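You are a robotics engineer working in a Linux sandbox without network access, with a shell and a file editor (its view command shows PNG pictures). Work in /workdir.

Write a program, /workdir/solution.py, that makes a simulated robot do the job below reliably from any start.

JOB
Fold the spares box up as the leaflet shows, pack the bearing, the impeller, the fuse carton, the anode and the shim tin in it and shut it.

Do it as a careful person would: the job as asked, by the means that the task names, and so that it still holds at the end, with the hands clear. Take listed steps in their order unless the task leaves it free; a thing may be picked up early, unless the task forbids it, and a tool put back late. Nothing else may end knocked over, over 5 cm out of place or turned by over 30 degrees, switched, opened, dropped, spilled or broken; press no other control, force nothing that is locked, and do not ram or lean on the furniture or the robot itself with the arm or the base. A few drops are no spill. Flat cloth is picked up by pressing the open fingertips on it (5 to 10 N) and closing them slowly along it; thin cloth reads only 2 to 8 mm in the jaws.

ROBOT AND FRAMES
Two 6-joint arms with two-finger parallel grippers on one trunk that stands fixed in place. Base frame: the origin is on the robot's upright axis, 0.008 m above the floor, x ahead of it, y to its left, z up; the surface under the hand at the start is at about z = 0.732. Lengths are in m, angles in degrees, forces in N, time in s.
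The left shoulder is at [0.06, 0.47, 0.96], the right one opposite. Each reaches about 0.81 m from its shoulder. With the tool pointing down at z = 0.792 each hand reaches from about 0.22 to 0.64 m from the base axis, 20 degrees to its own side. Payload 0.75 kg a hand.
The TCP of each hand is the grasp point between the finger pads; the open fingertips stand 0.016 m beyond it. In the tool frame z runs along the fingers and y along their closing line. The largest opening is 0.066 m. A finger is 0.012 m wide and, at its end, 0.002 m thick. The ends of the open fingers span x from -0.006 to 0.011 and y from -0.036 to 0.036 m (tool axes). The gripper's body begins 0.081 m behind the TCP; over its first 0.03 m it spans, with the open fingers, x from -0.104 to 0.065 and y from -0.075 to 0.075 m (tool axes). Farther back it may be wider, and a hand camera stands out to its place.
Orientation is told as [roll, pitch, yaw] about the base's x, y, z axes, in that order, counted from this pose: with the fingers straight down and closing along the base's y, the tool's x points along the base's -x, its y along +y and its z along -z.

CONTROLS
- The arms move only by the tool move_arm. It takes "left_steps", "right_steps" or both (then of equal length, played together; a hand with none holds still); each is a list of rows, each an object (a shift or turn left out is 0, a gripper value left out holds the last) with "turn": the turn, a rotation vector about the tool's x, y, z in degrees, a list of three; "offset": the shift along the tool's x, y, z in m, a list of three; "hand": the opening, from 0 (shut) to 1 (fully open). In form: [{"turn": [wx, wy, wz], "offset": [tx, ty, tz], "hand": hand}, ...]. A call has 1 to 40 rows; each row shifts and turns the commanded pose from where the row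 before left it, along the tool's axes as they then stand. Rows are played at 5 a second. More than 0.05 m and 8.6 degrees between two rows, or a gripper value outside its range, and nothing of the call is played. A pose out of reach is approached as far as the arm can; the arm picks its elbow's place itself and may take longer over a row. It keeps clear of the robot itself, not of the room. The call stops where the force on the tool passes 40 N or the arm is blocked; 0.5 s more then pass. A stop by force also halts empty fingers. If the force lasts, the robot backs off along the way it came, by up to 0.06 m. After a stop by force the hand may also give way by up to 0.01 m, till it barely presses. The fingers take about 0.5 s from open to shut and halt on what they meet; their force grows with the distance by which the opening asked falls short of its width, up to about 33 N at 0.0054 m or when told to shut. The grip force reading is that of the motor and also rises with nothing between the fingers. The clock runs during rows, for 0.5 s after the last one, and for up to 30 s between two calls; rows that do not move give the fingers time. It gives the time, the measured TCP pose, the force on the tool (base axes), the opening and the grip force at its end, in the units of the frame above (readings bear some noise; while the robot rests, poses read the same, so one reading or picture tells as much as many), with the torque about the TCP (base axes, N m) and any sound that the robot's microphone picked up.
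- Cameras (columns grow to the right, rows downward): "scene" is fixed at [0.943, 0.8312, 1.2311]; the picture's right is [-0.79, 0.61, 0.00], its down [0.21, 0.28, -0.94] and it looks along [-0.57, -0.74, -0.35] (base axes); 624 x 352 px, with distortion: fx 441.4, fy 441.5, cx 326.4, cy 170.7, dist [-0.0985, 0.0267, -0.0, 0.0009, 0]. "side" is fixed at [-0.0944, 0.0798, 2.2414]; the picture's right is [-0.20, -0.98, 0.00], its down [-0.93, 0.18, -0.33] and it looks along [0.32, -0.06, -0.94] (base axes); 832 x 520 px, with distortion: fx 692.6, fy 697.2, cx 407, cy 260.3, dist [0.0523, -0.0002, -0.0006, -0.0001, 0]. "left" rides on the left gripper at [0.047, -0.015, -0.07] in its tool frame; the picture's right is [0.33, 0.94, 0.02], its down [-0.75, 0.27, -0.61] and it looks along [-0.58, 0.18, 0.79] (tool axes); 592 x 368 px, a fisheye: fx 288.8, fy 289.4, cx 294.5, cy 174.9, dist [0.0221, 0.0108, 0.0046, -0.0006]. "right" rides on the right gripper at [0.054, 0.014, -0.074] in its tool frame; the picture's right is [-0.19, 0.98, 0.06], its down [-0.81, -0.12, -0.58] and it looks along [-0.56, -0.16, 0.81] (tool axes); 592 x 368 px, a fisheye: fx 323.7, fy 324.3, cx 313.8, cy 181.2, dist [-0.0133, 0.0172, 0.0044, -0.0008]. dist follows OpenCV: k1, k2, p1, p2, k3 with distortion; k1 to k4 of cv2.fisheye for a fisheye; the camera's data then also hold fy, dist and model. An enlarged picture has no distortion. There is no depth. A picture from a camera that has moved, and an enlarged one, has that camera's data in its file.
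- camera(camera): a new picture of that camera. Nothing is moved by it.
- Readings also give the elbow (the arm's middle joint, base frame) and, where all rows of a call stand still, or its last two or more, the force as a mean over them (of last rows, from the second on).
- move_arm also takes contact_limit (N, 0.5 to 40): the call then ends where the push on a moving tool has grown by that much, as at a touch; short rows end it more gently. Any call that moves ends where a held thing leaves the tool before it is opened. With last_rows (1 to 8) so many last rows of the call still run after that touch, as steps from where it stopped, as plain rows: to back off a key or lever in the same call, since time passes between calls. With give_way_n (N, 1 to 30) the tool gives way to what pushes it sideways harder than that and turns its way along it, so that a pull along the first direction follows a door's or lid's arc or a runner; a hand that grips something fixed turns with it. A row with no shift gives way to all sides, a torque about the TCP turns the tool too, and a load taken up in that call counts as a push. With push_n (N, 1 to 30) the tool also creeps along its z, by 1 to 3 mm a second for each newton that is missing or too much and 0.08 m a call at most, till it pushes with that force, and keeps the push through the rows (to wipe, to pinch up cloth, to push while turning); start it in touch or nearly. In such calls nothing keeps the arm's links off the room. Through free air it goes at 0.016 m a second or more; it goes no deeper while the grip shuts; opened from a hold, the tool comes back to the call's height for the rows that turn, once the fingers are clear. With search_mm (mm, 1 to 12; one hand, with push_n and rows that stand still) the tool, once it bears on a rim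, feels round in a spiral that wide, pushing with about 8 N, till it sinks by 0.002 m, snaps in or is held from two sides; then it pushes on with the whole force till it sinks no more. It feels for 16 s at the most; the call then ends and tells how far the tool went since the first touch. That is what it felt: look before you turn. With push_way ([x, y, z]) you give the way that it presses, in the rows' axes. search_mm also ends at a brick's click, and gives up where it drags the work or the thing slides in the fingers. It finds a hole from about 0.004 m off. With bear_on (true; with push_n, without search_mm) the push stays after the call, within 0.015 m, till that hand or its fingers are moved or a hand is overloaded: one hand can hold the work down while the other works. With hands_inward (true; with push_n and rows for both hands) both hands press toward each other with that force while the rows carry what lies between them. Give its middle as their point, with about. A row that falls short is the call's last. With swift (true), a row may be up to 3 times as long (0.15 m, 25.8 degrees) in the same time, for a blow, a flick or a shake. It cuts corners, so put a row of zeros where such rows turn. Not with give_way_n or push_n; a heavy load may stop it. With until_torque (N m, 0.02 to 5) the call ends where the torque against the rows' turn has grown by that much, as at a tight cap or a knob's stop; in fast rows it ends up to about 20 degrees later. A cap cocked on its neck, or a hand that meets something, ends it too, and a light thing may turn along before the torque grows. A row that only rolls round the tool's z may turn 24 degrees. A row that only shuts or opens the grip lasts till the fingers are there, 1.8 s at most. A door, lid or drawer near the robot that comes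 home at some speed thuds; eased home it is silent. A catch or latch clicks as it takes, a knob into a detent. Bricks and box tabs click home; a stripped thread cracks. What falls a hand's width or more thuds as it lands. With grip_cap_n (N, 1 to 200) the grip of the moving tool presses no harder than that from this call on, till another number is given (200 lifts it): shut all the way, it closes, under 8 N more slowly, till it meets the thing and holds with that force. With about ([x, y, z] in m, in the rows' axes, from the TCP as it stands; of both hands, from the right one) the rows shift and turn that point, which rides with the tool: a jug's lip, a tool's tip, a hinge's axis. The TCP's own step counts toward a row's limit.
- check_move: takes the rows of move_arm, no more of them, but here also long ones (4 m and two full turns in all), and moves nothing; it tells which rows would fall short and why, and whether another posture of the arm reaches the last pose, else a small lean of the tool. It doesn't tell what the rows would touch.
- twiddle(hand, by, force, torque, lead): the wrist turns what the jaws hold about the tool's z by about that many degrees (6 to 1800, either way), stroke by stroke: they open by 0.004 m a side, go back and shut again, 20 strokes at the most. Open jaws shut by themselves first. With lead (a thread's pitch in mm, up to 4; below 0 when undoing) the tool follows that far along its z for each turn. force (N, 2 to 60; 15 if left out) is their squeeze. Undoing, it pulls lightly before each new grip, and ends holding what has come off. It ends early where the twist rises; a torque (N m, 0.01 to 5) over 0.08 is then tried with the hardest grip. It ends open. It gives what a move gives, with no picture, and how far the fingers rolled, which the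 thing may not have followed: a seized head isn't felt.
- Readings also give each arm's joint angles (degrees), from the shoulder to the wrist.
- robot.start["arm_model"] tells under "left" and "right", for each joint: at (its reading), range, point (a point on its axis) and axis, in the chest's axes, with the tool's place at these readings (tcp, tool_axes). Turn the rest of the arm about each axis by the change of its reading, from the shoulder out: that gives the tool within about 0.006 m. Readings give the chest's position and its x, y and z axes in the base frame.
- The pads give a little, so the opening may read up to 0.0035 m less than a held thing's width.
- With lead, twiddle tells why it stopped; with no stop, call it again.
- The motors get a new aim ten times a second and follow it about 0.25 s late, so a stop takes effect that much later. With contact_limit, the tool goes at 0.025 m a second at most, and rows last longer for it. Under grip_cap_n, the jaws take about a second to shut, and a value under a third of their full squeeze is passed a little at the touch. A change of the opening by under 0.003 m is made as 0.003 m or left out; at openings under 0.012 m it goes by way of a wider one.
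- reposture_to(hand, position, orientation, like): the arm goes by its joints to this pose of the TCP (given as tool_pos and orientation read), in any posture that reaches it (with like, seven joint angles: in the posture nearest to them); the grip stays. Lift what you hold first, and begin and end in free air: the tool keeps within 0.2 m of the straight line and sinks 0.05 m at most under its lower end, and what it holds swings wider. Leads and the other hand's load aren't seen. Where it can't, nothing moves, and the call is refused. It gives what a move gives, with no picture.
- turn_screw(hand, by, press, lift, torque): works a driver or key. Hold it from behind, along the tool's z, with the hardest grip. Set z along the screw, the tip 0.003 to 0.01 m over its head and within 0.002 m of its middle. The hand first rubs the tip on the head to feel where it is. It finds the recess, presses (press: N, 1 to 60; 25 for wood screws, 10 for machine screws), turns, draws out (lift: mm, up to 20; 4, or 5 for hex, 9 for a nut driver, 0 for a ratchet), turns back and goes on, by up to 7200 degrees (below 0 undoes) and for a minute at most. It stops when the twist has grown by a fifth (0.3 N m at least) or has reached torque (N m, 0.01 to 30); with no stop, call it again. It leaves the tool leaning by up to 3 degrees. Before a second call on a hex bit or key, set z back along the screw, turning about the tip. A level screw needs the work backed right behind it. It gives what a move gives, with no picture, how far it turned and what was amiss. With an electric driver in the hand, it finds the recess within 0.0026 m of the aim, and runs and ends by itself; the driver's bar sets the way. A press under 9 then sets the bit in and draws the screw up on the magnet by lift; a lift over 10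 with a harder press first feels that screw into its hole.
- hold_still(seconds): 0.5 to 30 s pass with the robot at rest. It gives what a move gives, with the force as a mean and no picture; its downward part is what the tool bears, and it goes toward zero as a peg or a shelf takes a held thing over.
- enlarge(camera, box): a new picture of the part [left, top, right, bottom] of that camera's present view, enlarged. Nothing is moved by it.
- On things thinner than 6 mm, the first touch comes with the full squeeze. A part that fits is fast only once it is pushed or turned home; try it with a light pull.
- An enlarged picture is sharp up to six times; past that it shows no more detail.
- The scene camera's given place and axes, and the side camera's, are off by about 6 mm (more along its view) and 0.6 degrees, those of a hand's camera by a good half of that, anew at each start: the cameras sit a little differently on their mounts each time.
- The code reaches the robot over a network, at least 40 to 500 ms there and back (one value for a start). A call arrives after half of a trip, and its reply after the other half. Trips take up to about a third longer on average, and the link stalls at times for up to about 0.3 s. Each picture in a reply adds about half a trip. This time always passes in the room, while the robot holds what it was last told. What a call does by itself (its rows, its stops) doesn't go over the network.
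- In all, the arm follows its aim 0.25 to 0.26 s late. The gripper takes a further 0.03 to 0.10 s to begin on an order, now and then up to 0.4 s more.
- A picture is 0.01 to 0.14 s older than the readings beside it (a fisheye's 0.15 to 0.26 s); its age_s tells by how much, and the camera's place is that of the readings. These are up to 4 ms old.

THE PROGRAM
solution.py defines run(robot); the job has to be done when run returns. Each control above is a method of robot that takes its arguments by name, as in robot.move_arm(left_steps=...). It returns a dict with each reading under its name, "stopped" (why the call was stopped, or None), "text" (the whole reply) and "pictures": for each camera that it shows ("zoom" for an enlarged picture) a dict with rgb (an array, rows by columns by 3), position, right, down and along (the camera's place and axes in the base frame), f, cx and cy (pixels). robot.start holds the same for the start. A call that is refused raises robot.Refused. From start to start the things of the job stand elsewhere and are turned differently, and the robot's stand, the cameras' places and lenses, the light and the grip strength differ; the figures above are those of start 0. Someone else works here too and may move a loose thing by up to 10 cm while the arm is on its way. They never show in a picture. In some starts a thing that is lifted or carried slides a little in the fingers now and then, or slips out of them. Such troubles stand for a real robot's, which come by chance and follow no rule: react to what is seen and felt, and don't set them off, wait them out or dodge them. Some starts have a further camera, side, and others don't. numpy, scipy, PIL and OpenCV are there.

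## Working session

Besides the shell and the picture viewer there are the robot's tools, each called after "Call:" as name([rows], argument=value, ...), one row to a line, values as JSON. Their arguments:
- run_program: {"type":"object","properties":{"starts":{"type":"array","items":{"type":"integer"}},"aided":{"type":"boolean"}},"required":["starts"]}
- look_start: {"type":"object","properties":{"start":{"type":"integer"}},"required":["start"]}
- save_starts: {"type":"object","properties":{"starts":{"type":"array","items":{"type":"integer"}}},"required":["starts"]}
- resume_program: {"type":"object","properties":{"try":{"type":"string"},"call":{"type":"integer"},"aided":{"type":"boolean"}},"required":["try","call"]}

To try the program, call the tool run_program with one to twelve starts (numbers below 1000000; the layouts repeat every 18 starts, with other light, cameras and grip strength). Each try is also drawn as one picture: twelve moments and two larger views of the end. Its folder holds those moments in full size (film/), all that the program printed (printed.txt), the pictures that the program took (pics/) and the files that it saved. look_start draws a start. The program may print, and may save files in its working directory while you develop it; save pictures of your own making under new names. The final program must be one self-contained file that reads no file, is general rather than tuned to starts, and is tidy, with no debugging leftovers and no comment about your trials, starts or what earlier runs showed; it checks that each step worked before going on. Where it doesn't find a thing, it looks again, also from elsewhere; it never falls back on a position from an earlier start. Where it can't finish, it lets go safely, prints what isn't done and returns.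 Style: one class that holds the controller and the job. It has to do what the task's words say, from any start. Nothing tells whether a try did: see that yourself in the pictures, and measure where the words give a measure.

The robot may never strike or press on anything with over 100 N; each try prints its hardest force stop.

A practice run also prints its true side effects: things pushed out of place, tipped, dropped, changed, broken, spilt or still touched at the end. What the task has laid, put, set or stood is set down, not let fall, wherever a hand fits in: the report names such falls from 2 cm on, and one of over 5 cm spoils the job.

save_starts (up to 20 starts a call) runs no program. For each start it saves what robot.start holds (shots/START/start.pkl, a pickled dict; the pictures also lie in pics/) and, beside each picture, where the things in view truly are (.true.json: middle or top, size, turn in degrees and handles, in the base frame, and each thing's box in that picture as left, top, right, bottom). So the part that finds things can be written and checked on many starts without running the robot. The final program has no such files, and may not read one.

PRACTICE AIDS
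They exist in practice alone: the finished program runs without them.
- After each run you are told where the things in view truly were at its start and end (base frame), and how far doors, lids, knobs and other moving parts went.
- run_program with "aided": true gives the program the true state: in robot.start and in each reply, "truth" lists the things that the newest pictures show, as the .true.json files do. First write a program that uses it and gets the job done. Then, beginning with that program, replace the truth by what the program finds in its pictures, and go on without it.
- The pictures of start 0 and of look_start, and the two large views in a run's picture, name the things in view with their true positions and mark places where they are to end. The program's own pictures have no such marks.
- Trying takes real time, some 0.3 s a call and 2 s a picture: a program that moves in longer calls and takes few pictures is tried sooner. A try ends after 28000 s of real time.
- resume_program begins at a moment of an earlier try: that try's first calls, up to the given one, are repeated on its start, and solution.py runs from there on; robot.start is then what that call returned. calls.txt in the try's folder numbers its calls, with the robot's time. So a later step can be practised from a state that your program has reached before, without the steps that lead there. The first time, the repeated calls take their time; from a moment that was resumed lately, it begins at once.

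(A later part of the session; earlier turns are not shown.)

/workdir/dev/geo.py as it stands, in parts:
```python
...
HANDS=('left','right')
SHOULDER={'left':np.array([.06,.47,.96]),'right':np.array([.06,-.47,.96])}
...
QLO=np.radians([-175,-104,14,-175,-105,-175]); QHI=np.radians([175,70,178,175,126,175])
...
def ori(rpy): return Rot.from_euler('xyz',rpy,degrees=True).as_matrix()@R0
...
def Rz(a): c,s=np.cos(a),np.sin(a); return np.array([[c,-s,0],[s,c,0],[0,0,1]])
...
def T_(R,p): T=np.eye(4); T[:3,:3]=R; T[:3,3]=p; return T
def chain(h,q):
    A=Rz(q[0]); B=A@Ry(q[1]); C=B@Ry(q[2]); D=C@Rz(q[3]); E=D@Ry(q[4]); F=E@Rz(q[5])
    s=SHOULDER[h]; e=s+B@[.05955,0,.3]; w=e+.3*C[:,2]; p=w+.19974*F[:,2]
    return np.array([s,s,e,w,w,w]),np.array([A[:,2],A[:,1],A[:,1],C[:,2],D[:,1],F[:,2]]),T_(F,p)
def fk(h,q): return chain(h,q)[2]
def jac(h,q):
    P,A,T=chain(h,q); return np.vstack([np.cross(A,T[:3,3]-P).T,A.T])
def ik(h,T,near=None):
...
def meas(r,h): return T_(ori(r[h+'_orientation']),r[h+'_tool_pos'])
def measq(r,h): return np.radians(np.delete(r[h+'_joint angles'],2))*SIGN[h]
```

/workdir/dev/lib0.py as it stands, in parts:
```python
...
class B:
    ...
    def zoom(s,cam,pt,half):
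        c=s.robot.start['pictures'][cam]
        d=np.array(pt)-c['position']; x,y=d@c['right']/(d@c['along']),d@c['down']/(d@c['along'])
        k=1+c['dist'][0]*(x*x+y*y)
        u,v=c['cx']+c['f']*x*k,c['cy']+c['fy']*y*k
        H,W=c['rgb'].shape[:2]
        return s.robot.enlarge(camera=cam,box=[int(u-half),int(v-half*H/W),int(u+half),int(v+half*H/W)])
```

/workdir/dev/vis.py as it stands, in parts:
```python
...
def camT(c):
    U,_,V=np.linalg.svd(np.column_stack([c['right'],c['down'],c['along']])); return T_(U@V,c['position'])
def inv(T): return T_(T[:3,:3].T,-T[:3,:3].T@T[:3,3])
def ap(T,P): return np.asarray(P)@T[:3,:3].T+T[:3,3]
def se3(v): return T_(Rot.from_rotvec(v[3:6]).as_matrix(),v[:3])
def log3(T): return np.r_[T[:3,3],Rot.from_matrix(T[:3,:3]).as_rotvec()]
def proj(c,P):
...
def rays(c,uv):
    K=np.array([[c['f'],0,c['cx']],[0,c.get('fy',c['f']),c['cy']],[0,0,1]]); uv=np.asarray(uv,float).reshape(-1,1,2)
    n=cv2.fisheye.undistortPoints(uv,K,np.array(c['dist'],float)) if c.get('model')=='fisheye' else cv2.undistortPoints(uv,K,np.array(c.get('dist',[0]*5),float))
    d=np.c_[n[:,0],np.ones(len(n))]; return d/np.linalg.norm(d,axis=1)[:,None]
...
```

```bash
cd /workdir/dev; cat > cal2.py <<'E'
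import pickle,sys
from vis import *
np.set_printoptions(suppress=True,linewidth=170)
out=pickle.load(open('cal1.pkl','rb'))
def grav(h,q):
    P,A,T=chain(h,q); s,e,w=P[0],P[2],P[3]
    ms=[(1,.79,s+.69*(e-s)),(2,.32,e+.35*(w-e)),(3,.41,e+.84*(w-e)),(4,.115,w+.047*T[:3,2]),(5,.42,ap(T,[-.034,0,-.105])),(5,.17,ap(T,[0,0,-.045]))]
    return np.array([sum(A[j]@np.cross(c-P[j],[0,0,-9.81*m]) for k,m,c in ms if k>=j) for j in range(6)])
if __name__=='__main__':
  for h in HANDS:
    D=[o for o in out if o[0]==h and o[5]>.75]
    G=[grav(h,o[1]) for o in D]; W=[np.linalg.cholesky(np.linalg.inv(np.linalg.inv(o[6])*4+np.diag([.0003]*3+[.001]*3)**2)).T for o in D]
    qm=np.mean([o[1] for o in D],0)
    feats={'off':lambda o,g:np.ones(6),'comp':lambda o,g:g,'gain':lambda o,g:o[1]-qm,'gsign':lambda o,g:np.tanh(g/.02),'fric':lambda o,g:np.tanh((o[2]-o[1])/.002)}
    for use in (['off'],['off','comp'],['off','gain'],['off','gsign'],['off','comp','gsign'],['off','comp','gain'],['off','comp','gsign','gain'],['off','comp','gsign','fric']):
        def res(x,raw=False):
            r=[]
            for o,g,w in zip(D,G,W):
                dq=sum(x[12+6*k:18+6*k]*feats[u](o,g) for k,u in enumerate(use))
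                e=log3(inv(o[3])@se3(x[6:12])@fk(h,o[1]+dq)@o[4]@se3(x[:6])); r.append(e if raw else w@e)
            return np.array(r) if raw else np.r_[np.concatenate(r),x[:6]/([.004]*3+[.008]*3),x[6:12]/([.0005]*3+[1e-4,1e-4,.002]),x[12:]/.1]
        s=least_squares(res,np.zeros(12+6*len(use)),loss='soft_l1')
        print(h,len(D),use,'cost',round(s.cost),'med',(np.median(np.abs(res(s.x,True)),0)*1000).round(1),'cam',(s.x[:6]*1000).round(1))
        print('     ',*[np.degrees(s.x[12+6*k:18+6*k]).round(2) for k in range(len(use))])
  for h in HANDS:
    D=[o for o in out if o[0]==h]
    tau=np.array([jac(h,o[1]).T@o[7] for o in D]); dq=np.degrees([o[1]-o[2] for o in D]); G=np.array([grav(h,o[1]) for o in D])
    for j in range(6):
        A=np.c_[tau[:,j],G[:,j],np.ones(len(D))]; k=np.linalg.lstsq(A,dq[:,j],rcond=None)[0]
        print(h,j,'deg/Nm, deg/gNm, c',k.round(2),'rms',(A@k-dq[:,j]).std().round(2),'tau',np.percentile(tau[:,j],[5,95]).round(2),'dq',np.percentile(dq[:,j],[5,95]).round(2))
E
python3 cal2.py
```

```text
left 30 ['off'] cost 409 med [0.7 0.6 0.7 3.9 4.4 6.6] cam [ 2.9 -2.6  0.4  1.1  2.6  1.3]
      [ 0.31 -0.51 -0.37 -2.75 -0.51  1.22]
left 30 ['off', 'comp'] cost 384 med [0.8 0.5 0.8 2.9 3.5 7.6] cam [ 3.1 -3.7  2.8  0.2  1.9  0.9]
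      [ 0.32  0.36 -0.45 -2.85 -0.73  1.14] [ 0.   -0.06  0.    0.67  0.47 -6.17]
left 30 ['off', 'gain'] cost 310 med [0.6 0.6 0.6 3.  3.6 5. ] cam [ 3.7 -3.7  1.8  1.4  0.9  0.1]
      [ 0.21 -0.03 -0.44 -2.81 -0.96  1.1 ] [-0.82 -0.67 -0.44 -0.66 -0.36 -0.34]
left 30 ['off', 'gsign'] cost 391 med [0.7 0.5 0.7 3.3 4.1 7. ] cam [ 3.1 -3.4  2.   0.5  1.9  0.8]
      [ 0.33 -0.19 -0.12 -2.81 -0.71  1.13] [ 0.   -0.19 -0.12  0.12  0.03 -0.32]
left 30 ['off', 'comp', 'gsign'] cost 382 med [0.7 0.6 0.8 3.3 4.2 7.3] cam [ 3.1 -3.8  2.9  0.1  2.1  1. ]
      [ 0.32  0.16 -0.27 -2.85 -0.75  1.17] [ 0.   -0.06  0.05  0.74  0.67 -1.62] [-0.    0.16 -0.27  0.01 -0.04 -0.28]
left 30 ['off', 'comp', 'gain'] cost 307 med [0.6 0.6 0.5 2.4 3.6 5. ] cam [ 3.7 -3.6  1.3  2.1  1.3  0.4]
      [ 0.18 -1.89  0.57 -2.77 -0.94  1.08] [-0.    0.25 -0.36 -0.69  0.14 -0.23] [-0.82 -1.78 -0.61 -0.93 -0.4  -0.31]
left 30 ['off', 'comp', 'gsign', 'gain'] cost 303 med [0.6 0.6 0.6 3.2 3.5 5. ] cam [ 3.7 -3.4  0.9  2.4  1.3  0.5]
      [ 0.19 -1.04  0.42 -2.79 -1.    1.09] [ 0.    0.27 -0.45 -0.49  1.14 -1.53] [-0.   -1.04  0.42 -0.04 -0.13  0.09] [-0.94 -1.97 -0.7  -0.92 -0.32 -0.32]
left 30 ['off', 'comp', 'gsign', 'fric'] cost 261 med [0.4 0.6 0.5 3.9 2.9 2.5] cam [ 3.8 -3.6  2.3  2.1  1.7  0.9]
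      [ 0.27  0.23 -0.51 -2.8  -0.95  1.17] [-0.   -0.07  0.24  0.9   0.23 -1.39] [ 0.    0.23 -0.51 -0.13 -0.07 -0.2 ] [-0.08  0.06 -0.02 -0.23 -0.12 -0.49]
right 22 ['off'] cost 247 med [ 1.9  2.   1.   7.6  8.2 12.3] cam [ 3.1 -1.4  3.9  5.2 -5.7 -4.9]
      [-2.39  0.89 -1.01  4.07  3.07 -1.74]
right 22 ['off', 'comp'] cost 235 med [ 2.3  2.2  0.8  6.3  7.6 11.6] cam [ 2.3 -2.4  6.9  5.6 -5.  -4.6]
      [-2.47  0.59 -0.09  4.21  3.31 -1.89] [-0.    0.   -0.32  1.66  0.48  1.63]
right 22 ['off', 'gain'] cost 175 med [1.2 1.7 0.6 4.4 4.7 8. ] cam [ 1.5 -2.   6.9  7.5 -1.3 -1.6]
      [-2.5  -0.12  0.37  4.1   2.42 -1.42] [-0.8   0.14 -0.08 -0.96 -0.28 -0.5 ]
right 22 ['off', 'gsign'] cost 239 med [ 2.1  2.   0.9  6.7  7.9 11.9] cam [ 2.5 -2.1  4.8  4.5 -4.8 -4.5]
      [-2.54  0.29 -0.32  4.17  2.98 -1.74] [ 0.    0.29 -0.32  0.2  -0.05 -0.02]
right 22 ['off', 'comp', 'gsign'] cost 233 med [ 2.2  2.2  0.9  7.   8.2 11.4] cam [ 2.5 -2.4  6.3  5.1 -5.1 -4.8]
      [-2.45  0.35 -0.04  4.2   3.36 -1.87] [-0.    0.   -0.35  1.48  1.24  3.16] [ 0.    0.35 -0.04  0.03 -0.13 -0.09]
right 22 ['off', 'comp', 'gain'] cost 162 med [1.3 1.7 0.8 4.8 5.1 7. ] cam [ 2.  -0.7  3.7  7.3 -2.6 -2.7]
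      [-2.13  0.25 -1.81  4.03  2.33 -1.37] [-0.    0.08  0.38 -0.48 -2.09 -5.66] [-0.95 -0.55 -0.   -0.81 -0.86 -0.54]
right 22 ['off', 'comp', 'gsign', 'gain'] cost 158 med [1.5 1.6 0.9 5.3 5.1 7.1] cam [ 2.2 -0.7  3.2  7.3 -2.8 -3. ]
      [-2.05  0.09 -0.73  3.98  2.41 -1.35] [ 0.    0.12  0.18 -1.28 -0.93 -3.23] [-0.    0.09 -0.73  0.07 -0.21 -0.11] [-0.98 -0.8  -0.15 -0.92 -1.   -0.53]
right 22 ['off', 'comp', 'gsign', 'fric'] cost 133 med [1.2 1.4 0.8 3.4 3.3 3.8] cam [ 2.4 -2.7  4.6  3.1 -1.6 -2.3]
      [-2.21 -0.64 -0.71  4.03  2.75 -1.59] [ 0.   -0.03  0.19  0.42  0.49  5.73] [-0.   -0.64 -0.71 -0.01 -0.18 -0.15] [-0.12 -2.3  -0.04 -0.24 -0.17 -0.83]
left 0 deg/Nm, deg/gNm, c [-0.    0.    0.01] rms 0.19 tau [-2.05  2.1 ] dq [-0.25  0.26]
left 1 deg/Nm, deg/gNm, c [ 0.04 -0.5   5.3 ] rms 1.08 tau [-1.76  3.69] dq [-0.    2.91]
left 2 deg/Nm, deg/gNm, c [ 0.13  0.58 -1.34] rms 0.3 tau [-5.03  5.56] dq [-0.46  1.64]
left 3 deg/Nm, deg/gNm, c [-0.16  1.11  0.03] rms 0.24 tau [-0.46  0.61] dq [-0.25  0.63]
left 4 deg/Nm, deg/gNm, c [-0.06  1.31 -0.06] rms 0.32 tau [-3.68  4.55] dq [-0.79  0.51]
left 5 deg/Nm, deg/gNm, c [ 3.21 -0.14 -0.05] rms 0.28 tau [-0.1   0.09] dq [-0.49  0.53]
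right 0 deg/Nm, deg/gNm, c [0.03 0.   0.03] rms 0.22 tau [-1.74  1.41] dq [-0.28  0.34]
right 1 deg/Nm, deg/gNm, c [-0.46 -0.43  4.91] rms 0.87 tau [-0.84  2.29] dq [0.3  2.92]
right 2 deg/Nm, deg/gNm, c [ 0.08  0.23 -0.63] rms 0.24 tau [-5.18  5.22] dq [-0.56  0.75]
right 3 deg/Nm, deg/gNm, c [0.03 1.97 0.06] rms 0.21 tau [-0.46  0.55] dq [-0.61  0.42]
right 4 deg/Nm, deg/gNm, c [-0.02  0.63  0.13] rms 0.28 tau [-3.78  4.52] dq [-0.31  0.59]
right 5 deg/Nm, deg/gNm, c [ 1.69 -0.97  0.13] rms 0.28 tau [-0.08  0.08] dq [-0.33  0.57]
```

```bash
cd /workdir
cat > solution.py <<'E'
import sys,pickle; sys.path.insert(0,'/workdir/dev')
from geo import *
def run(robot):
    log=[]; Q={}
    for h in HANDS:
        T=T_(ori([0,0,0]),[.35,.42 if h=='left' else -.42,1.0])
        r=robot.reposture_to(hand=h,position=T[:3,3].tolist(),orientation=[0,0,0]); Q[h]=ik(h,T)
    def goq(tag,qs,hand=None):
        n=max(int(max(1,np.ceil(np.linalg.norm((q-Q[h])*[2,2,1.5,1,1,1])/np.radians(7)))) for h,q in qs.items()); kw={}
        for h,q in qs.items():
          rows=kw[h+'_steps']=[]; T=fk(h,Q[h])
          for i in range(n):
            U=fk(h,Q[h]+(q-Q[h])*(i+1)/n); D=np.linalg.inv(T)@U; T=U
            rows.append({'offset':D[:3,3].tolist(),'turn':Rot.from_matrix(D[:3,:3]).as_rotvec(degrees=True).tolist()})
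            if hand is not None: rows[-1]['hand']=hand
        r=robot.move_arm(**kw); Q.update(qs); log.append((tag,dict(Q),r))
        if r['stopped']: print(tag,r['stopped'])
        return r
    for k,(d,z) in enumerate(((.55,.85),(.42,.85),(.3,1.0))):
        az=-45 if k<2 else 0
        q0={h:ik(h,T_(ori([0,-10,s*az]),SHOULDER[h]*[1,1,0]+[d*np.cos(np.radians(az)),s*d*np.sin(np.radians(az)),z])) for h,s in(('left',1),('right',-1))}
        if k==0: q0['left'][0]+=.25; q0['right'][0]+=.15
        goq('go',q0)
        for a in np.r_[np.arange(.5,4.1,.5),np.arange(3.5,-3.1,-.5),np.arange(-2.5,2.1,.5)]:
            goq(f'sweep{k}',{h:q0[h]+np.radians(a)*np.array([1,-1,1,1,-1,1]) for h in HANDS})
        log.append((f'sweep{k}',dict(Q),robot.hold_still(seconds=3)))
    h='right'
    goq('go',{h:ik(h,T_(ori([0,-10,50]),[.38,-.1,.85]))},0)
    for z in np.arange(.79,.715,-.004):
        r=goq('press',{h:ik(h,T_(ori([0,-10,50]),[.38,-.1,z]))})
        if np.linalg.norm(r[h+'_force'])>28: break
    for d in np.r_[np.arange(.004,.041,.004)]:
        r=goq('side',{h:ik(h,T_(ori([0,-10,50]),[.38-d*.766,-.1+d*.643,z]))})
    goq('go',{h:ik(h,T_(ori([0,-10,50]),[.38,-.1,.85]))},0)
    pickle.dump(log,open('log.pkl','wb'))
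E
```

```text
(no output)
```

Call:
run_program(starts=[9], aided=true)

```text
start 9: the program ran to its end; ended at 125 s after 129 calls; force stops 0; side effects: none; picture: runs/006_start9/film.png
truly, at the start (base frame, m): spares box middle [0.381, -0.103, 0.743], turned 21.0 degrees; bearing middle [0.384, -0.399, 0.752], turned 77.0 degrees; spares box inside top [0.38, -0.101, 0.744], turned 21.0 degrees; impeller middle [0.495, -0.364, 0.752], turned 123.0 degrees; fuse carton middle [0.675, -0.428, 0.751], turned -122.0 degrees; anode middle [0.54, 0.221, 0.751], turned 127.0 degrees; shim tin middle [0.339, 0.292, 0.752], turned -120.0 degrees; spares box lid middle [0.308, 0.091, 0.743], turned to 0.0 degrees (shut 90.0, open 0.0); spares box back wall middle [0.343, -0.003, 0.743], turned to -0.0 degrees (shut 90.0, open 0.0); spares box inner wall middle [0.438, -0.254, 0.743], turned to -0.0 degrees (shut 90.0, open 0.0); spares box right lid wing middle [0.411, 0.133, 0.743], turned to 0.0 degrees (shut 90.0, open 0.0); spares box wall top middle [0.428, -0.228, 0.743], turned to -0.0 degrees (shut 90.0, open 0.0); spares box left front ear middle [0.305, -0.246, 0.743], turned to -0.0 degrees (shut 90.0, open 0.0); spares box right back ear middle [0.457, 0.039, 0.743], turned to 0.0 degrees (shut 90.0, open 0.0); spares box front wall middle [0.418, -0.202, 0.743], turned to -0.0 degrees (shut 90.0, open 0.0); spares box lid flap middle [0.274, 0.182, 0.743], turned to 0.0 degrees (shut 90.0, open 0.0)
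truly, at the end (base frame, m): spares box middle [0.363, -0.086, 0.743], turned 20.0 degrees; bearing middle [0.384, -0.399, 0.752], turned 77.0 degrees; spares box inside top [0.362, -0.084, 0.744], turned 20.0 degrees; impeller middle [0.495, -0.364, 0.752], turned 123.0 degrees; fuse carton middle [0.675, -0.428, 0.751], turned -122.0 degrees; anode middle [0.54, 0.221, 0.751], turned 127.0 degrees; shim tin middle [0.339, 0.292, 0.752], turned -120.0 degrees; spares box front wall middle [0.399, -0.186, 0.743], turned to 0.0 degrees (shut 90.0, open 0.0); spares box wall top middle [0.408, -0.212, 0.743], turned to -0.0 degrees (shut 90.0, open 0.0); spares box left side middle [0.249, -0.127, 0.743], turned to 0.0 degrees (shut 90.0, open 0.0); spares box right side middle [0.477, -0.045, 0.743], turned to 0.0 degrees (shut 90.0, open 0.0); spares box inner wall middle [0.417, -0.238, 0.743], turned to -0.0 degrees (shut 90.0, open 0.0); spares box back wall middle [0.327, 0.014, 0.743], turned to 0.0 degrees (shut 90.0, open 0.0); spares box left front ear middle [0.285, -0.228, 0.743], turned to 0.0 degrees (shut 90.0, open 0.0); spares box right front ear middle [0.513, -0.146, 0.743], turned to 0.0 degrees (shut 90.0, open 0.0); spares box left back ear middle [0.213, -0.027, 0.743], turned to 0.0 degrees (shut 90.0, open 0.0)
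truly, parts that move: spares box lid turns from 90 (shut) to 0 (open) degrees: 0 at the start, 0 to 0 on the way, 0 at the end; spares box back wall turns from 90 (shut) to 0 (open) degrees: -0 at the start, -0 to -0 on the way, 0 at the end; spares box inner wall turns from 90 (shut) to 0 (open) degrees: -0 at the start, -0 to -0 on the way, -0 at the end; spares box right lid wing turns from 90 (shut) to 0 (open) degrees: 0 at the start, 0 to 0 on the way, 0 at the end; spares box wall top turns from 90 (shut) to 0 (open) degrees: -0 at the start, -0 to -0 on the way, -0 at the end; spares box left front ear turns from 90 (shut) to 0 (open) degrees: -0 at the start, -0 to -0 on the way, 0 at the end; spares box right back ear turns from 90 (shut) to 0 (open) degrees: 0 at the start, 0 to 0 on the way, 0 at the end; spares box front wall turns from 90 (shut) to 0 (open) degrees: -0 at the start, -0 to -0 on the way, 0 at the end
```

```bash
cd /workdir/dev; cat > id1.py <<'E'
import pickle,glob
from geo import *
from PIL import Image
np.set_printoptions(suppress=True,linewidth=170)
log=pickle.load(open(sorted(glob.glob('../runs/*/log.pkl'))[-1],'rb'))
im=np.full((900,1800,3),255,'u1')
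for k in range(3):
  for h,col in zip(HANDS,((255,0,0),(0,0,255))):
    L=[l for l in log if l[0]==f'sweep{k}']; qc=np.degrees([l[1][h] for l in L]); q=np.degrees([measq(l[2],h) for l in L])
    print(k,h,qc[0].round())
    for j in range(6):
        o=np.array([300*j+150,300*k+200]); 
        for g in(-1,0,1,2,3): cv2.line(im,tuple(o+[-140,-60*g]),tuple(o+[140,-60*g]),(0,0,0) if g==0 else (200,200,200))
        P=(o+np.c_[(qc[:,j]-qc[:,j].mean())*35,-(q-qc)[:,j]*60]).astype('i4'); cv2.polylines(im,[P],False,col); cv2.circle(im,tuple(P[-1]),4,col)
Image.fromarray(im).save('l1.png')
h='right'
for t,Q,r in log:
    if t in('press','side'): print(t,(fk(h,Q[h])[:3,3]*1000).round(),((meas(r,h)-fk(h,Q[h]))[:3,3]*1000).round(1),np.degrees(measq(r,h)-Q[h]).round(1),r[h+'_force'],r['truth'][0]['centre'])
E
python3 id1.py
```

```text
0 left [-30.  39.  73.   0.  58.   1.]
0 right [54. 39. 73.  1. 58.  0.]
1 left [-44.  17. 110.   0.  42.   1.]
1 right [ 45.  17. 110.   1.  42.   0.]
2 left [  0. -17. 120.   0.  66.   0.]
2 right [  0. -17. 120.   0.  66.   0.]
press [ 380. -100.  790.] [-0.2 -1.3 -1. ] [-0.2  0.2 -0.2  0.2  0.5 -0. ] [2.1, 3.0, 4.5] [0.381, -0.103, 0.743]
press [ 380. -100.  786.] [-0.4 -1.8 -2.5] [-0.2  0.3 -0.3  0.3  0.6 -0. ] [-0.6, -0.3, 4.9] [0.381, -0.103, 0.743]
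press [ 380. -100.  782.] [-0.2 -1.4 -2.2] [-0.2  0.3 -0.3  0.3  0.7 -0. ] [1.0, 2.0, 5.0] [0.381, -0.103, 0.743]
press [ 380. -100.  778.] [ 0.6 -0.9 -1.2] [-0.2  0.3 -0.4  0.2  0.5 -0. ] [3.5, 2.9, 5.3] [0.381, -0.103, 0.743]
press [ 380. -100.  774.] [ 0.  -0.5 -1.1] [-0.1  0.3 -0.4  0.1  0.5 -0.1] [1.7, 1.3, 4.3] [0.381, -0.103, 0.743]
press [ 380. -100.  770.] [-0.  -0.5 -1.1] [-0.1  0.3 -0.3  0.1  0.5 -0.1] [3.6, 2.6, 4.6] [0.381, -0.103, 0.743]
press [ 380. -100.  766.] [-0.5 -0.9 -2. ] [-0.1  0.4 -0.3  0.1  0.5 -0.1] [0.9, 0.4, 4.1] [0.381, -0.103, 0.743]
press [ 380. -100.  762.] [ 0.4 -0.   0.8] [-0.1  0.1 -0.3  0.1  0.5  0. ] [2.9, 2.6, 9.1] [0.381, -0.103, 0.743]
press [ 380. -100.  758.] [0.8 0.5 4.8] [-0.1 -0.4 -0.3  0.1  0.8  0. ] [-1.4, -2.3, 15.8] [0.381, -0.102, 0.743]
press [ 380. -100.  754.] [1.7 1.6 9. ] [-0.1 -0.9 -0.3  0.1  0.8  0. ] [0.9, 1.2, 19.7] [0.383, -0.101, 0.743]
press [ 380. -100.  750.] [ 2.4  2.8 12.9] [-0.1 -1.5 -0.3  0.   0.9  0. ] [-0.8, -2.1, 23.9] [0.384, -0.1, 0.743]
press [ 380. -100.  746.] [ 3.4  3.8 16.9] [-0.1 -1.9 -0.2  0.1  1.  -0.1] [-4.0, -5.4, 25.8] [0.385, -0.099, 0.743]
press [ 380. -100.  742.] [ 4.4  4.9 21. ] [ 0.  -2.4 -0.2  0.1  1.   0. ] [-5.7, -5.9, 28.9] [0.386, -0.098, 0.743]
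side [377. -97. 742.] [ 7.7  2.6 21.1] [-0.5 -2.4 -0.2  0.1  1.  -0.4] [-5.4, -9.7, 32.8] [0.386, -0.098, 0.743]
side [374. -95. 742.] [10.5  0.5 21.2] [-0.9 -2.4 -0.2 -0.2  0.9 -0.6] [-3.2, -10.7, 34.8] [0.386, -0.098, 0.743]
side [371. -92. 742.] [13.6 -1.8 21.3] [-1.3 -2.4 -0.3 -0.4  0.9 -0.6] [-0.7, -11.4, 33.7] [0.386, -0.098, 0.743]
side [368. -90. 742.] [16.8 -4.2 21.4] [-1.6 -2.4 -0.3 -0.8  0.9 -0.6] [1.0, -13.4, 33.4] [0.386, -0.098, 0.743]
side [365. -87. 742.] [19.1 -5.4 21.3] [-1.9 -2.4 -0.2 -0.8  0.8 -0.7] [3.8, -12.6, 31.8] [0.386, -0.096, 0.743]
side [362. -85. 742.] [21.4 -6.2 21.6] [-2.1 -2.5 -0.3 -1.   0.5 -0.7] [3.4, -15.4, 29.8] [0.385, -0.095, 0.743]
side [359. -82. 742.] [22.1 -5.6 21.7] [-2.2 -2.4 -0.3 -0.9  0.4 -0.5] [3.2, -14.2, 29.1] [0.383, -0.092, 0.743]
side [355. -79. 742.] [21.1 -4.3 21.6] [-2.  -2.4 -0.3 -0.9  0.2 -0.4] [4.4, -11.9, 29.3] [0.379, -0.088, 0.743]
side [352. -77. 742.] [21.8 -4.1 21.9] [-2.1 -2.4 -0.2 -0.9  0.1 -0.4] [2.5, -12.4, 25.8] [0.377, -0.085, 0.743]
side [349. -74. 742.] [21.2 -3.6 22. ] [-2.  -2.4 -0.3 -0.9  0.2 -0.3] [4.0, -15.0, 28.5] [0.373, -0.082, 0.743]
```

View /workdir/dev/l1.png

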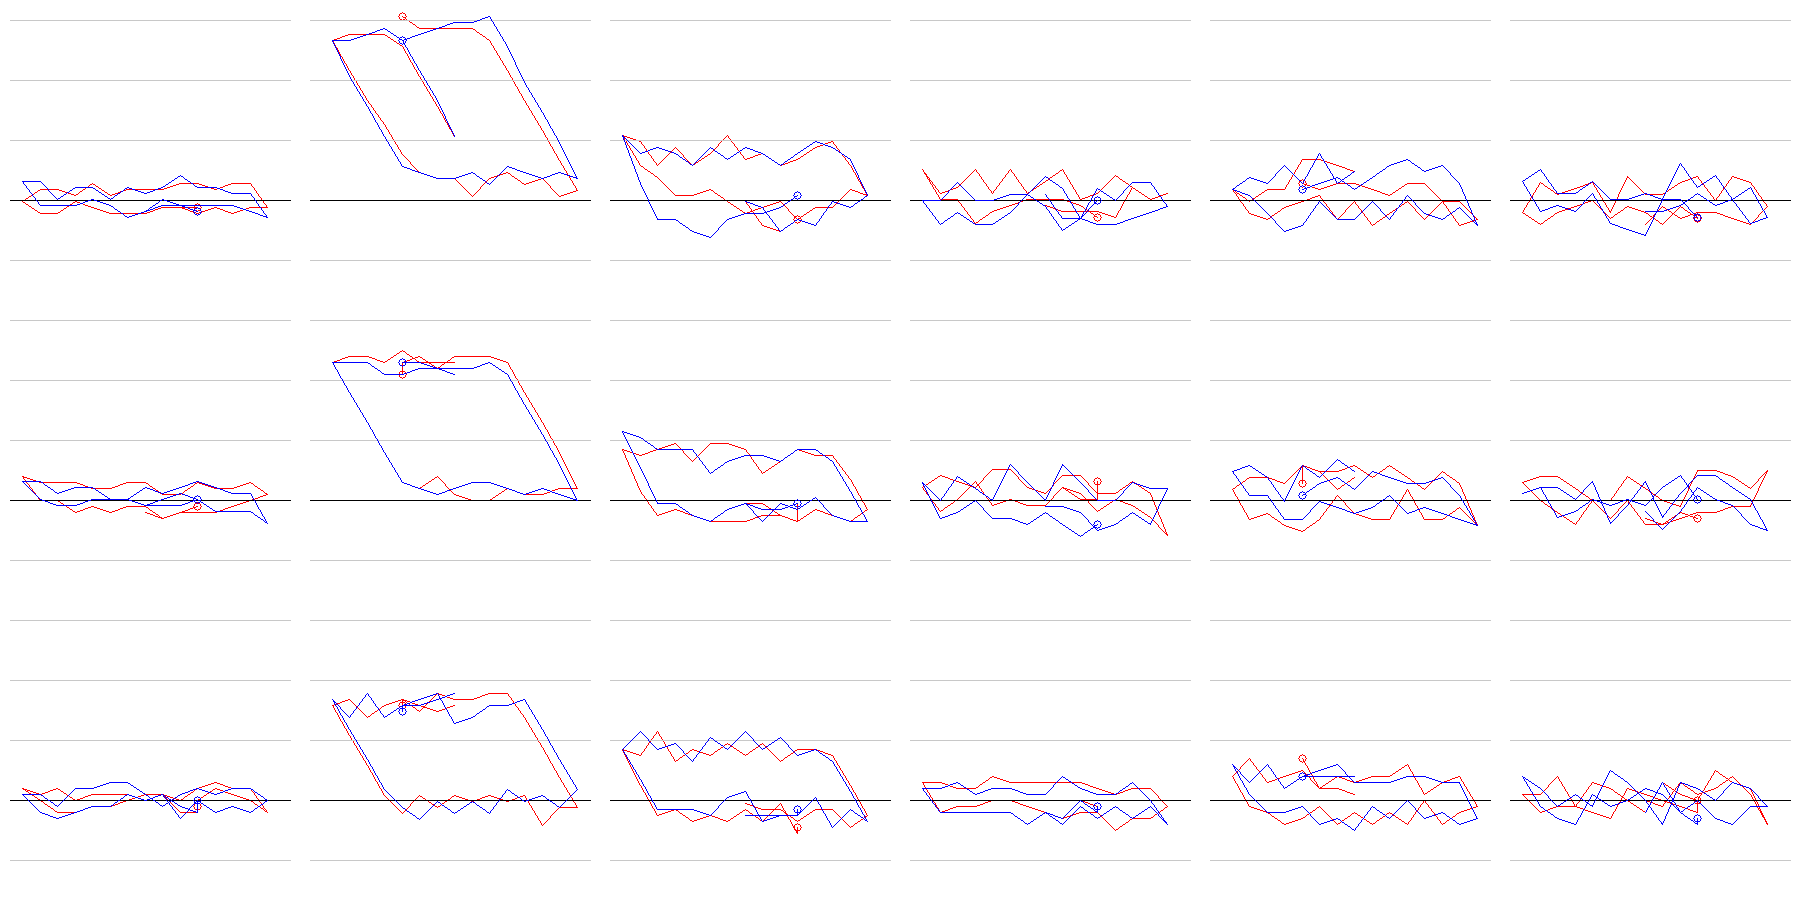

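```bash
cd /workdir/dev
cat > map.py <<'E'
import pickle,json
from vis import *
from cal2 import grav
from PIL import Image
S=380; xs=np.arange(.85,.0,-1/S); ys=np.arange(.55,-.68,-1/S); ims=[]
for s in range(18):
    d=pickle.load(open(f'../shots/{s}/start.pkl','rb')); c=d['pictures']['side']
    t=[t for cam in('side','scene') for t in json.load(open(f'../shots/{s}/pics/000_{cam}.true.json'))['things'] if t['name']=='spares box'][0]
    G=np.stack(np.broadcast_arrays(xs[:,None],ys[None],t['centre'][2]),-1)
    uv=proj(c,ap(inv(camT(c)),G)).astype('f4'); im=cv2.remap(c['rgb'],uv[...,0],uv[...,1],1)
    for x in np.arange(.1,.81,.1): im[int((.85-x)*S),::4]=(0,255,255)
    for y in np.arange(-.6,.51,.2): im[::4,int((.55-y)*S)]=(0,255,255) if abs(y)>.01 else (255,0,0)
    cv2.putText(im,str(s),(5,315),0,.7,(255,255,0),2); ims.append(im)
ims+=[ims[0]*0]*2
Image.fromarray(np.vstack([np.hstack(ims[4*k:4*k+4]) for k in range(5)])).save('l1.png')
for q in([0,39,73,0,58,0],[0,17,110,0,42,0],[0,-17,120,0,66,0]): print(grav('right',np.radians(q)).round(2))
# plate corners by triangulation
def ray(s,cam,uv):
    c=pickle.load(open(f'../shots/{s}/start.pkl','rb'))['pictures'][cam]; return c['position'],camT(c)[:3,:3]@rays(c,[uv])[0]
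def tri(rs):
    A=sum(np.eye(3)-np.outer(d,d) for p,d in rs); return np.linalg.solve(A,sum((np.eye(3)-np.outer(d,d))@p for p,d in rs))
k=832/624
print('top corner',tri([ray(0,'side',(702,305)),ray(0,'scene',(255,123)),ray(8,'side',((1371-1248)*k,(996-780)*k))]))
print('bottom',tri([ray(0,'scene',(256,141)),ray(8,'side',((1378-1248)*k,(1016-780)*k))]))
print('leaflet TL',tri([ray(0,'side',(367,104)),ray(0,'scene',(176,146))]),'TR',tri([ray(0,'side',(569,89)),ray(0,'scene',(139,105))]),'BL',tri([ray(0,'side',(376,221)),ray(0,'scene',(254,243))]))
E
python3 map.py
```

```text
[0.   8.   3.43 0.   0.26 0.  ]
[0.   5.81 3.   0.   0.27 0.  ]
[0.   3.   3.6  0.   0.27 0.  ]
top corner [ 0.17205214 -0.60280289  0.8266097 ]
bottom [ 0.16632358 -0.60507221  0.75809529]
leaflet TL [0.68251831 0.01119674 0.98442026] TR [ 0.63400929 -0.40790501  0.98957413] BL [0.53383817 0.03001611 0.72681876]
```

View /workdir/dev/l1.png

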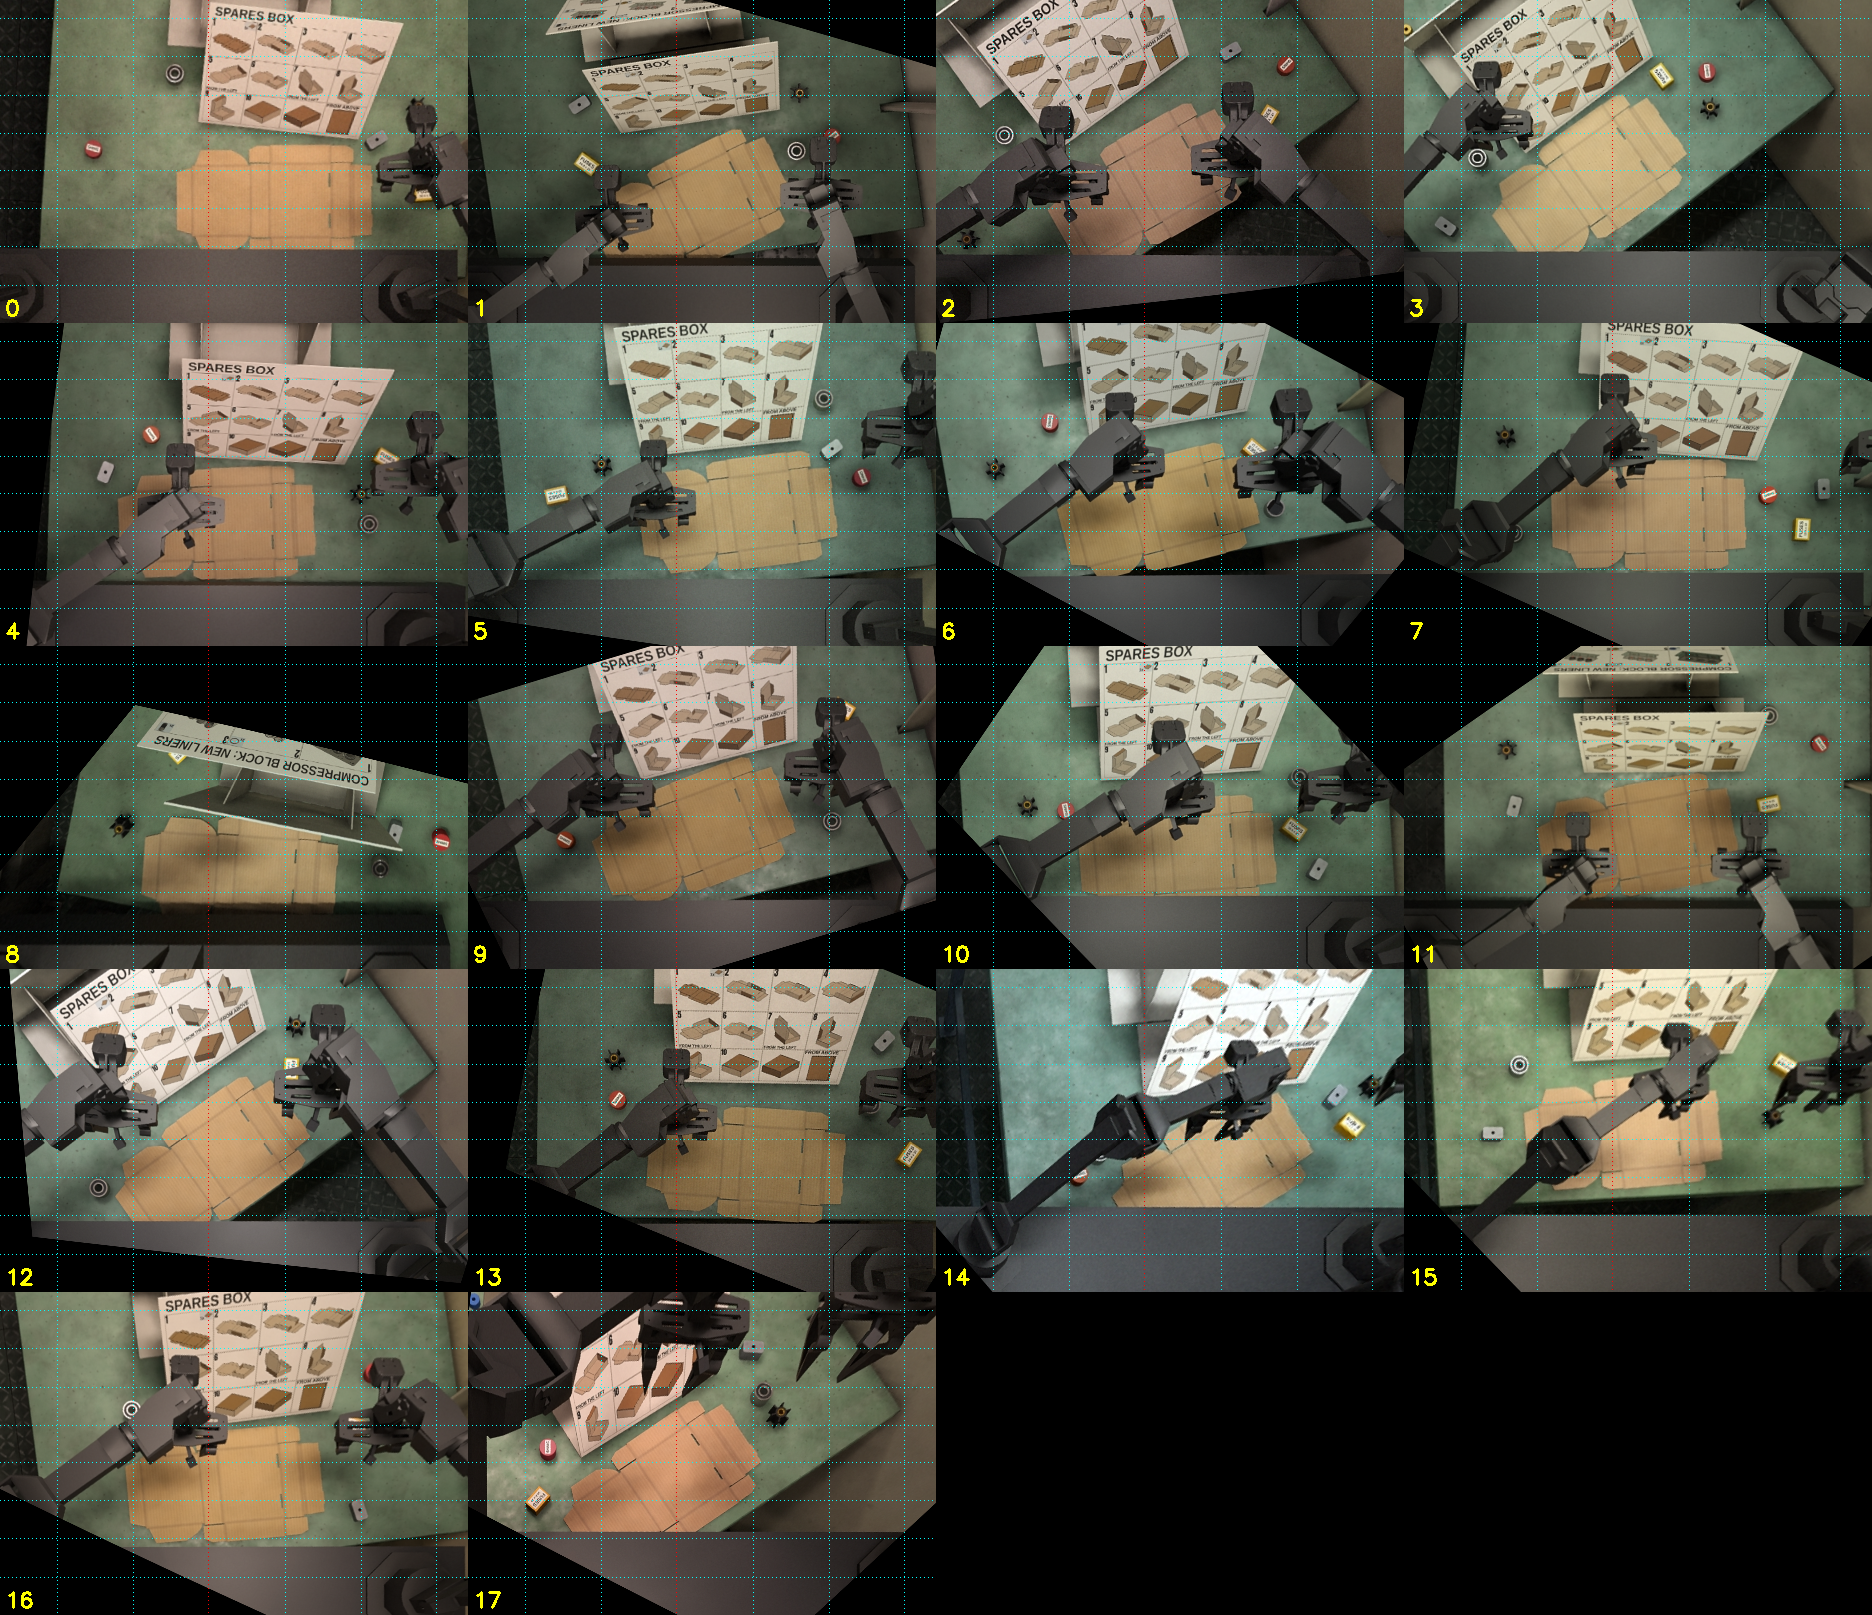

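```bash
cd /workdir/dev
cat > core.py <<'E'
from vis import *
import pickle,os,glob
from PIL import Image
np.set_printoptions(suppress=True,linewidth=200,precision=3)
TIP=T_(np.eye(3),[.004,0,.016]); rad=np.radians
def unit(v): v=np.array(v,float); return v/np.linalg.norm(v)
def tool(p,lean,fwd):
    """p mm; lean=(deg toward +X, deg toward +Y) of the wrist; fwd = heading (deg) of the camera block"""
    R=Rot.from_rotvec([-lean[1],lean[0],0],degrees=True).as_matrix()@ori([0,0,fwd]); return T_(R,np.array(p)/1000)
def finger(T,y): return T@T_(np.eye(3),[0,-y/1000,0])
def lag(h,q,way):
    P,A,T=chain(h,q); rr=lambda p,o:(p-o)@Rz(q[0])[:,0]
    g=ap(T,[-.02,0,-.097]); f=P[2]+.625*(P[3]-P[2])
    t2=9.81*(.545*rr(P[2],P[1])+.73*rr(f,P[1])+.705*rr(g,P[1])); t3=9.81*(.73*rr(f,P[2])+.705*rr(g,P[2]))
    tw=A[3:]@np.cross(g-P[3],[0,0,-6.9])
    mid=np.r_[0,.35+.152*t2,.09*t3,tw*[1.3,.4,0]]; half=np.array([.16,.64+.074*t2,.33+.06*t3,.22,.3,.22])
    return rad(mid-half*way)
class Core:
    def __init__(s,robot,resume=None):
        s.robot=robot; s.r=robot.start; s.n=0; s.ang={}; s.shots=[]
        if resume:
            s.__dict__.update(pickle.load(open(resume,'rb'))); s.shots=[]; return
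        s.zero={h:np.zeros(6) for h in HANDS}; s.way={h:np.zeros(6) for h in HANDS}; s.sent={}; s.aim={}; s.trim={h:np.zeros(6) for h in HANDS}
        for h in HANDS:
            T=T_(ori([0,0,0]),[.33,.4 if h=='left' else -.4,1.02])
            s.call('reposture_to',hand=h,position=T[:3,3].tolist(),orientation=[0,0,0]); s.sent[h]=ik(h,T); s.aim[h]=ik(h,T)
    def mark(s,name):
        pickle.dump({k:v for k,v in s.__dict__.items() if k not in('robot','shots')},open(name+'.pkl','wb')); print('MARK',name,s.n)
    def call(s,name,**kw):
        r=getattr(s.robot,name)(**kw); s.n+=1
        if 'left_tool_pos' in r: s.r=r
        s.ang={}
        for t in r.get('truth') or []:
            if 'now' in t: s.ang[''.join(w[0] for w in t['name'][11:].split())]=round(t['now'])
            if t['name']=='spares box': s.tb=t
        return r
    def q(s,h): return ik(h,meas(s.r,h),measq(s.r,h))+s.zero[h]
    def tip(s,h): return inv(s.B)@fk(h,s.q(h))@TIP
    def at(s,h): return inv(s.B)@fk(h,s.aim[h])@TIP
    def solve(s,h,T,near=None):
        q=ik(h,s.B@T@inv(TIP),near)
        if q is None or (q<QLO+.1).any() or (q>QHI-.1).any(): raise Exception(f'reach {h} {T} {q if q is None else np.degrees(q)}')
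        return q
    def play(s,h,qs,hand=None):
        rows=[]
        def add(q):
            c=q-s.zero[h]-lag(h,q,s.way[h])+s.trim[h]; D=inv(fk(h,s.sent[h]))@fk(h,c); s.sent[h]=c
            rows.append({'offset':D[:3,3].tolist(),'turn':Rot.from_matrix(D[:3,:3]).as_rotvec(degrees=True).tolist()})
            if hand is not None: rows[-1]['hand']=hand
        for q in qs:
            d=q-s.aim[h]; way=np.where(np.abs(d)>2e-4,np.sign(d),s.way[h]); flip=(way!=s.way[h])&(np.abs(d)>.003); s.way[h]=way
            if flip[1]: add(s.aim[h])
            add(q); s.aim[h]=q
        for k in range(0,len(rows),40):
            r=s.call('move_arm',**{h+'_steps':rows[k:k+40]})
            if r['stopped'] or 'short' in r['text']: print('STOP',r['stopped'],[l for l in r['text'].split('\n') if 'short' in l])
            for l in r['text'].split('\n'):
                if 'sound' in l or 'heard' in l: print(l)
    def swing(s,h,T,hand=None):
        q=s.solve(h,T); n=int(np.ceil(np.linalg.norm((q-s.aim[h])*[2,2,1.5,1,1,1])/rad(6)))
        s.play(h,np.linspace(s.aim[h],q,n+1)[1:],hand)
    def line(s,h,Ts,step=10,hand=None):
        A=s.at(h); q=s.aim[h]; qs=[]
        for T in (Ts if isinstance(Ts,list) else [Ts]):
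            w=Rot.from_matrix(A[:3,:3].T@T[:3,:3]).as_rotvec(); d=(T-A)[:3,3]
            n=int(max(1,np.ceil(np.linalg.norm(d)*1000/step-1e-6),np.ceil(np.linalg.norm(w)/rad(6))))
            for i in range(1,n+1): q=s.solve(h,T_(A[:3,:3]@Rot.from_rotvec(w*i/n).as_matrix(),A[:3,3]+d*i/n),q); qs.append(q)
            A=T
        s.play(h,qs,hand)
    def show(s,h,y=0,tag=''):
        e=lambda T:ap(T,[0,y/1000,0])*1000
        print(tag,h[0],'aim',e(s.at(h)).round(),'is',e(s.tip(h)).round(1),'F',(s.B[:3,:3].T@s.r[h+'_force']).round(),{k:v for k,v in s.ang.items() if v},(ap(inv(s.B),s.tb['centre'])*1000).round(),s.tb['yaw'],s.tb['tilt'])
    def zoom(s,cam,p=(0,0,0),half=.2):
        c=s.cams[cam]; P=ap(inv(camT(c))@s.B,np.array(p)/1000); u,v=proj(c,P); H,W=c['rgb'].shape[:2]; a=half/P[2]*c['f']
        r=s.call('enlarge',camera=cam,box=[int(max(0,u-a)),int(max(0,v-a*H/W)),int(min(W,u+a)),int(min(H,v+a*H/W))]); s.shots.append(r['pictures']['zoom']['rgb']); s.sheet()
    def cam(s,h): s.shots.append(s.call('camera',camera=h)['pictures'][h]['rgb']); s.sheet()
    def sheet(s):
        ims=[cv2.resize(i,(600,372)) for i in s.shots]; ims+=[ims[0]*0]*(-len(ims)%3)
        Image.fromarray(np.vstack([np.hstack(ims[k:k+3]) for k in range(0,len(ims),3)])).save('sheet.png')
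E
cat > tipchk.py <<'E'
from core import *
out=pickle.load(open('cal1.pkl','rb')); log=pickle.load(open('../runs/005_start9/log.pkl','rb'))
for h,x in(('left',[3.8,-3.6,2.3,2.1,1.7,.9]),('right',[2.4,-2.7,4.6,3.1,-1.6,-2.3])):
    M=[o[4] for o in out if o[0]==h][0]@se3(np.array(x)/1000); c=[l[2] for l in log if l[0]==h][0]
    print(h,proj(c,ap(inv(M),[[x,y,.016] for y in(-.033,.033) for x in(.009,-.001)])).round().tolist())
E
python3 tipchk.py
cat > ../solution.py <<'E'
import sys; sys.path.insert(0,'/workdir/dev')
from core import *
def run(robot):
    s=Core(robot); s.cams=robot.start['pictures']; s.B=T_(Rz(rad(20.6)),[.381,-.103,.7413])
    s.zero={'left':rad([.27,0,-.3,-2.8,-.95,1.17]),'right':rad([-2.3,.3,-.7,4.03,2.8,-1.6])}
    for h in HANDS: s.aim[h]=s.q(h)
    s.swing('left',tool([0,75,80],[0,35],-90),1)
    s.line('left',tool([0,75,10],[0,35],-90),20); s.show('left')
    s.line('left',tool([0,75,-12],[0,35],-90)); s.show('left')
    P=lambda x,z,l=-15:finger(tool([x,-25,z],[l,-20],90),33)
    s.swing('right',P(-156,100),1); s.line('right',P(-156,10),20); s.show('right',33)
    s.zoom('side',(-100,0,0),.15)
    s.mark('a')
    s.line('right',P(-156,-4)); s.show('right',33); s.cam('right'); print(s.ang)
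    for x in(-150,-146,-142,-138,-134,-130): s.line('right',P(x,-3)); s.show('right',33)
    s.cam('right')
    for z in(0,3,6,10,15,20): s.line('right',P(-130,z)); s.show('right',33)
    s.cam('right'); s.zoom('scene',(0,0,30),.25)
    s.mark('b')
E
```

```text
left [[180.0, 156.0], [176.0, 184.0], [381.0, 221.0], [368.0, 244.0]]
right [[172.0, 138.0], [182.0, 164.0], [382.0, 109.0], [382.0, 138.0]]
```

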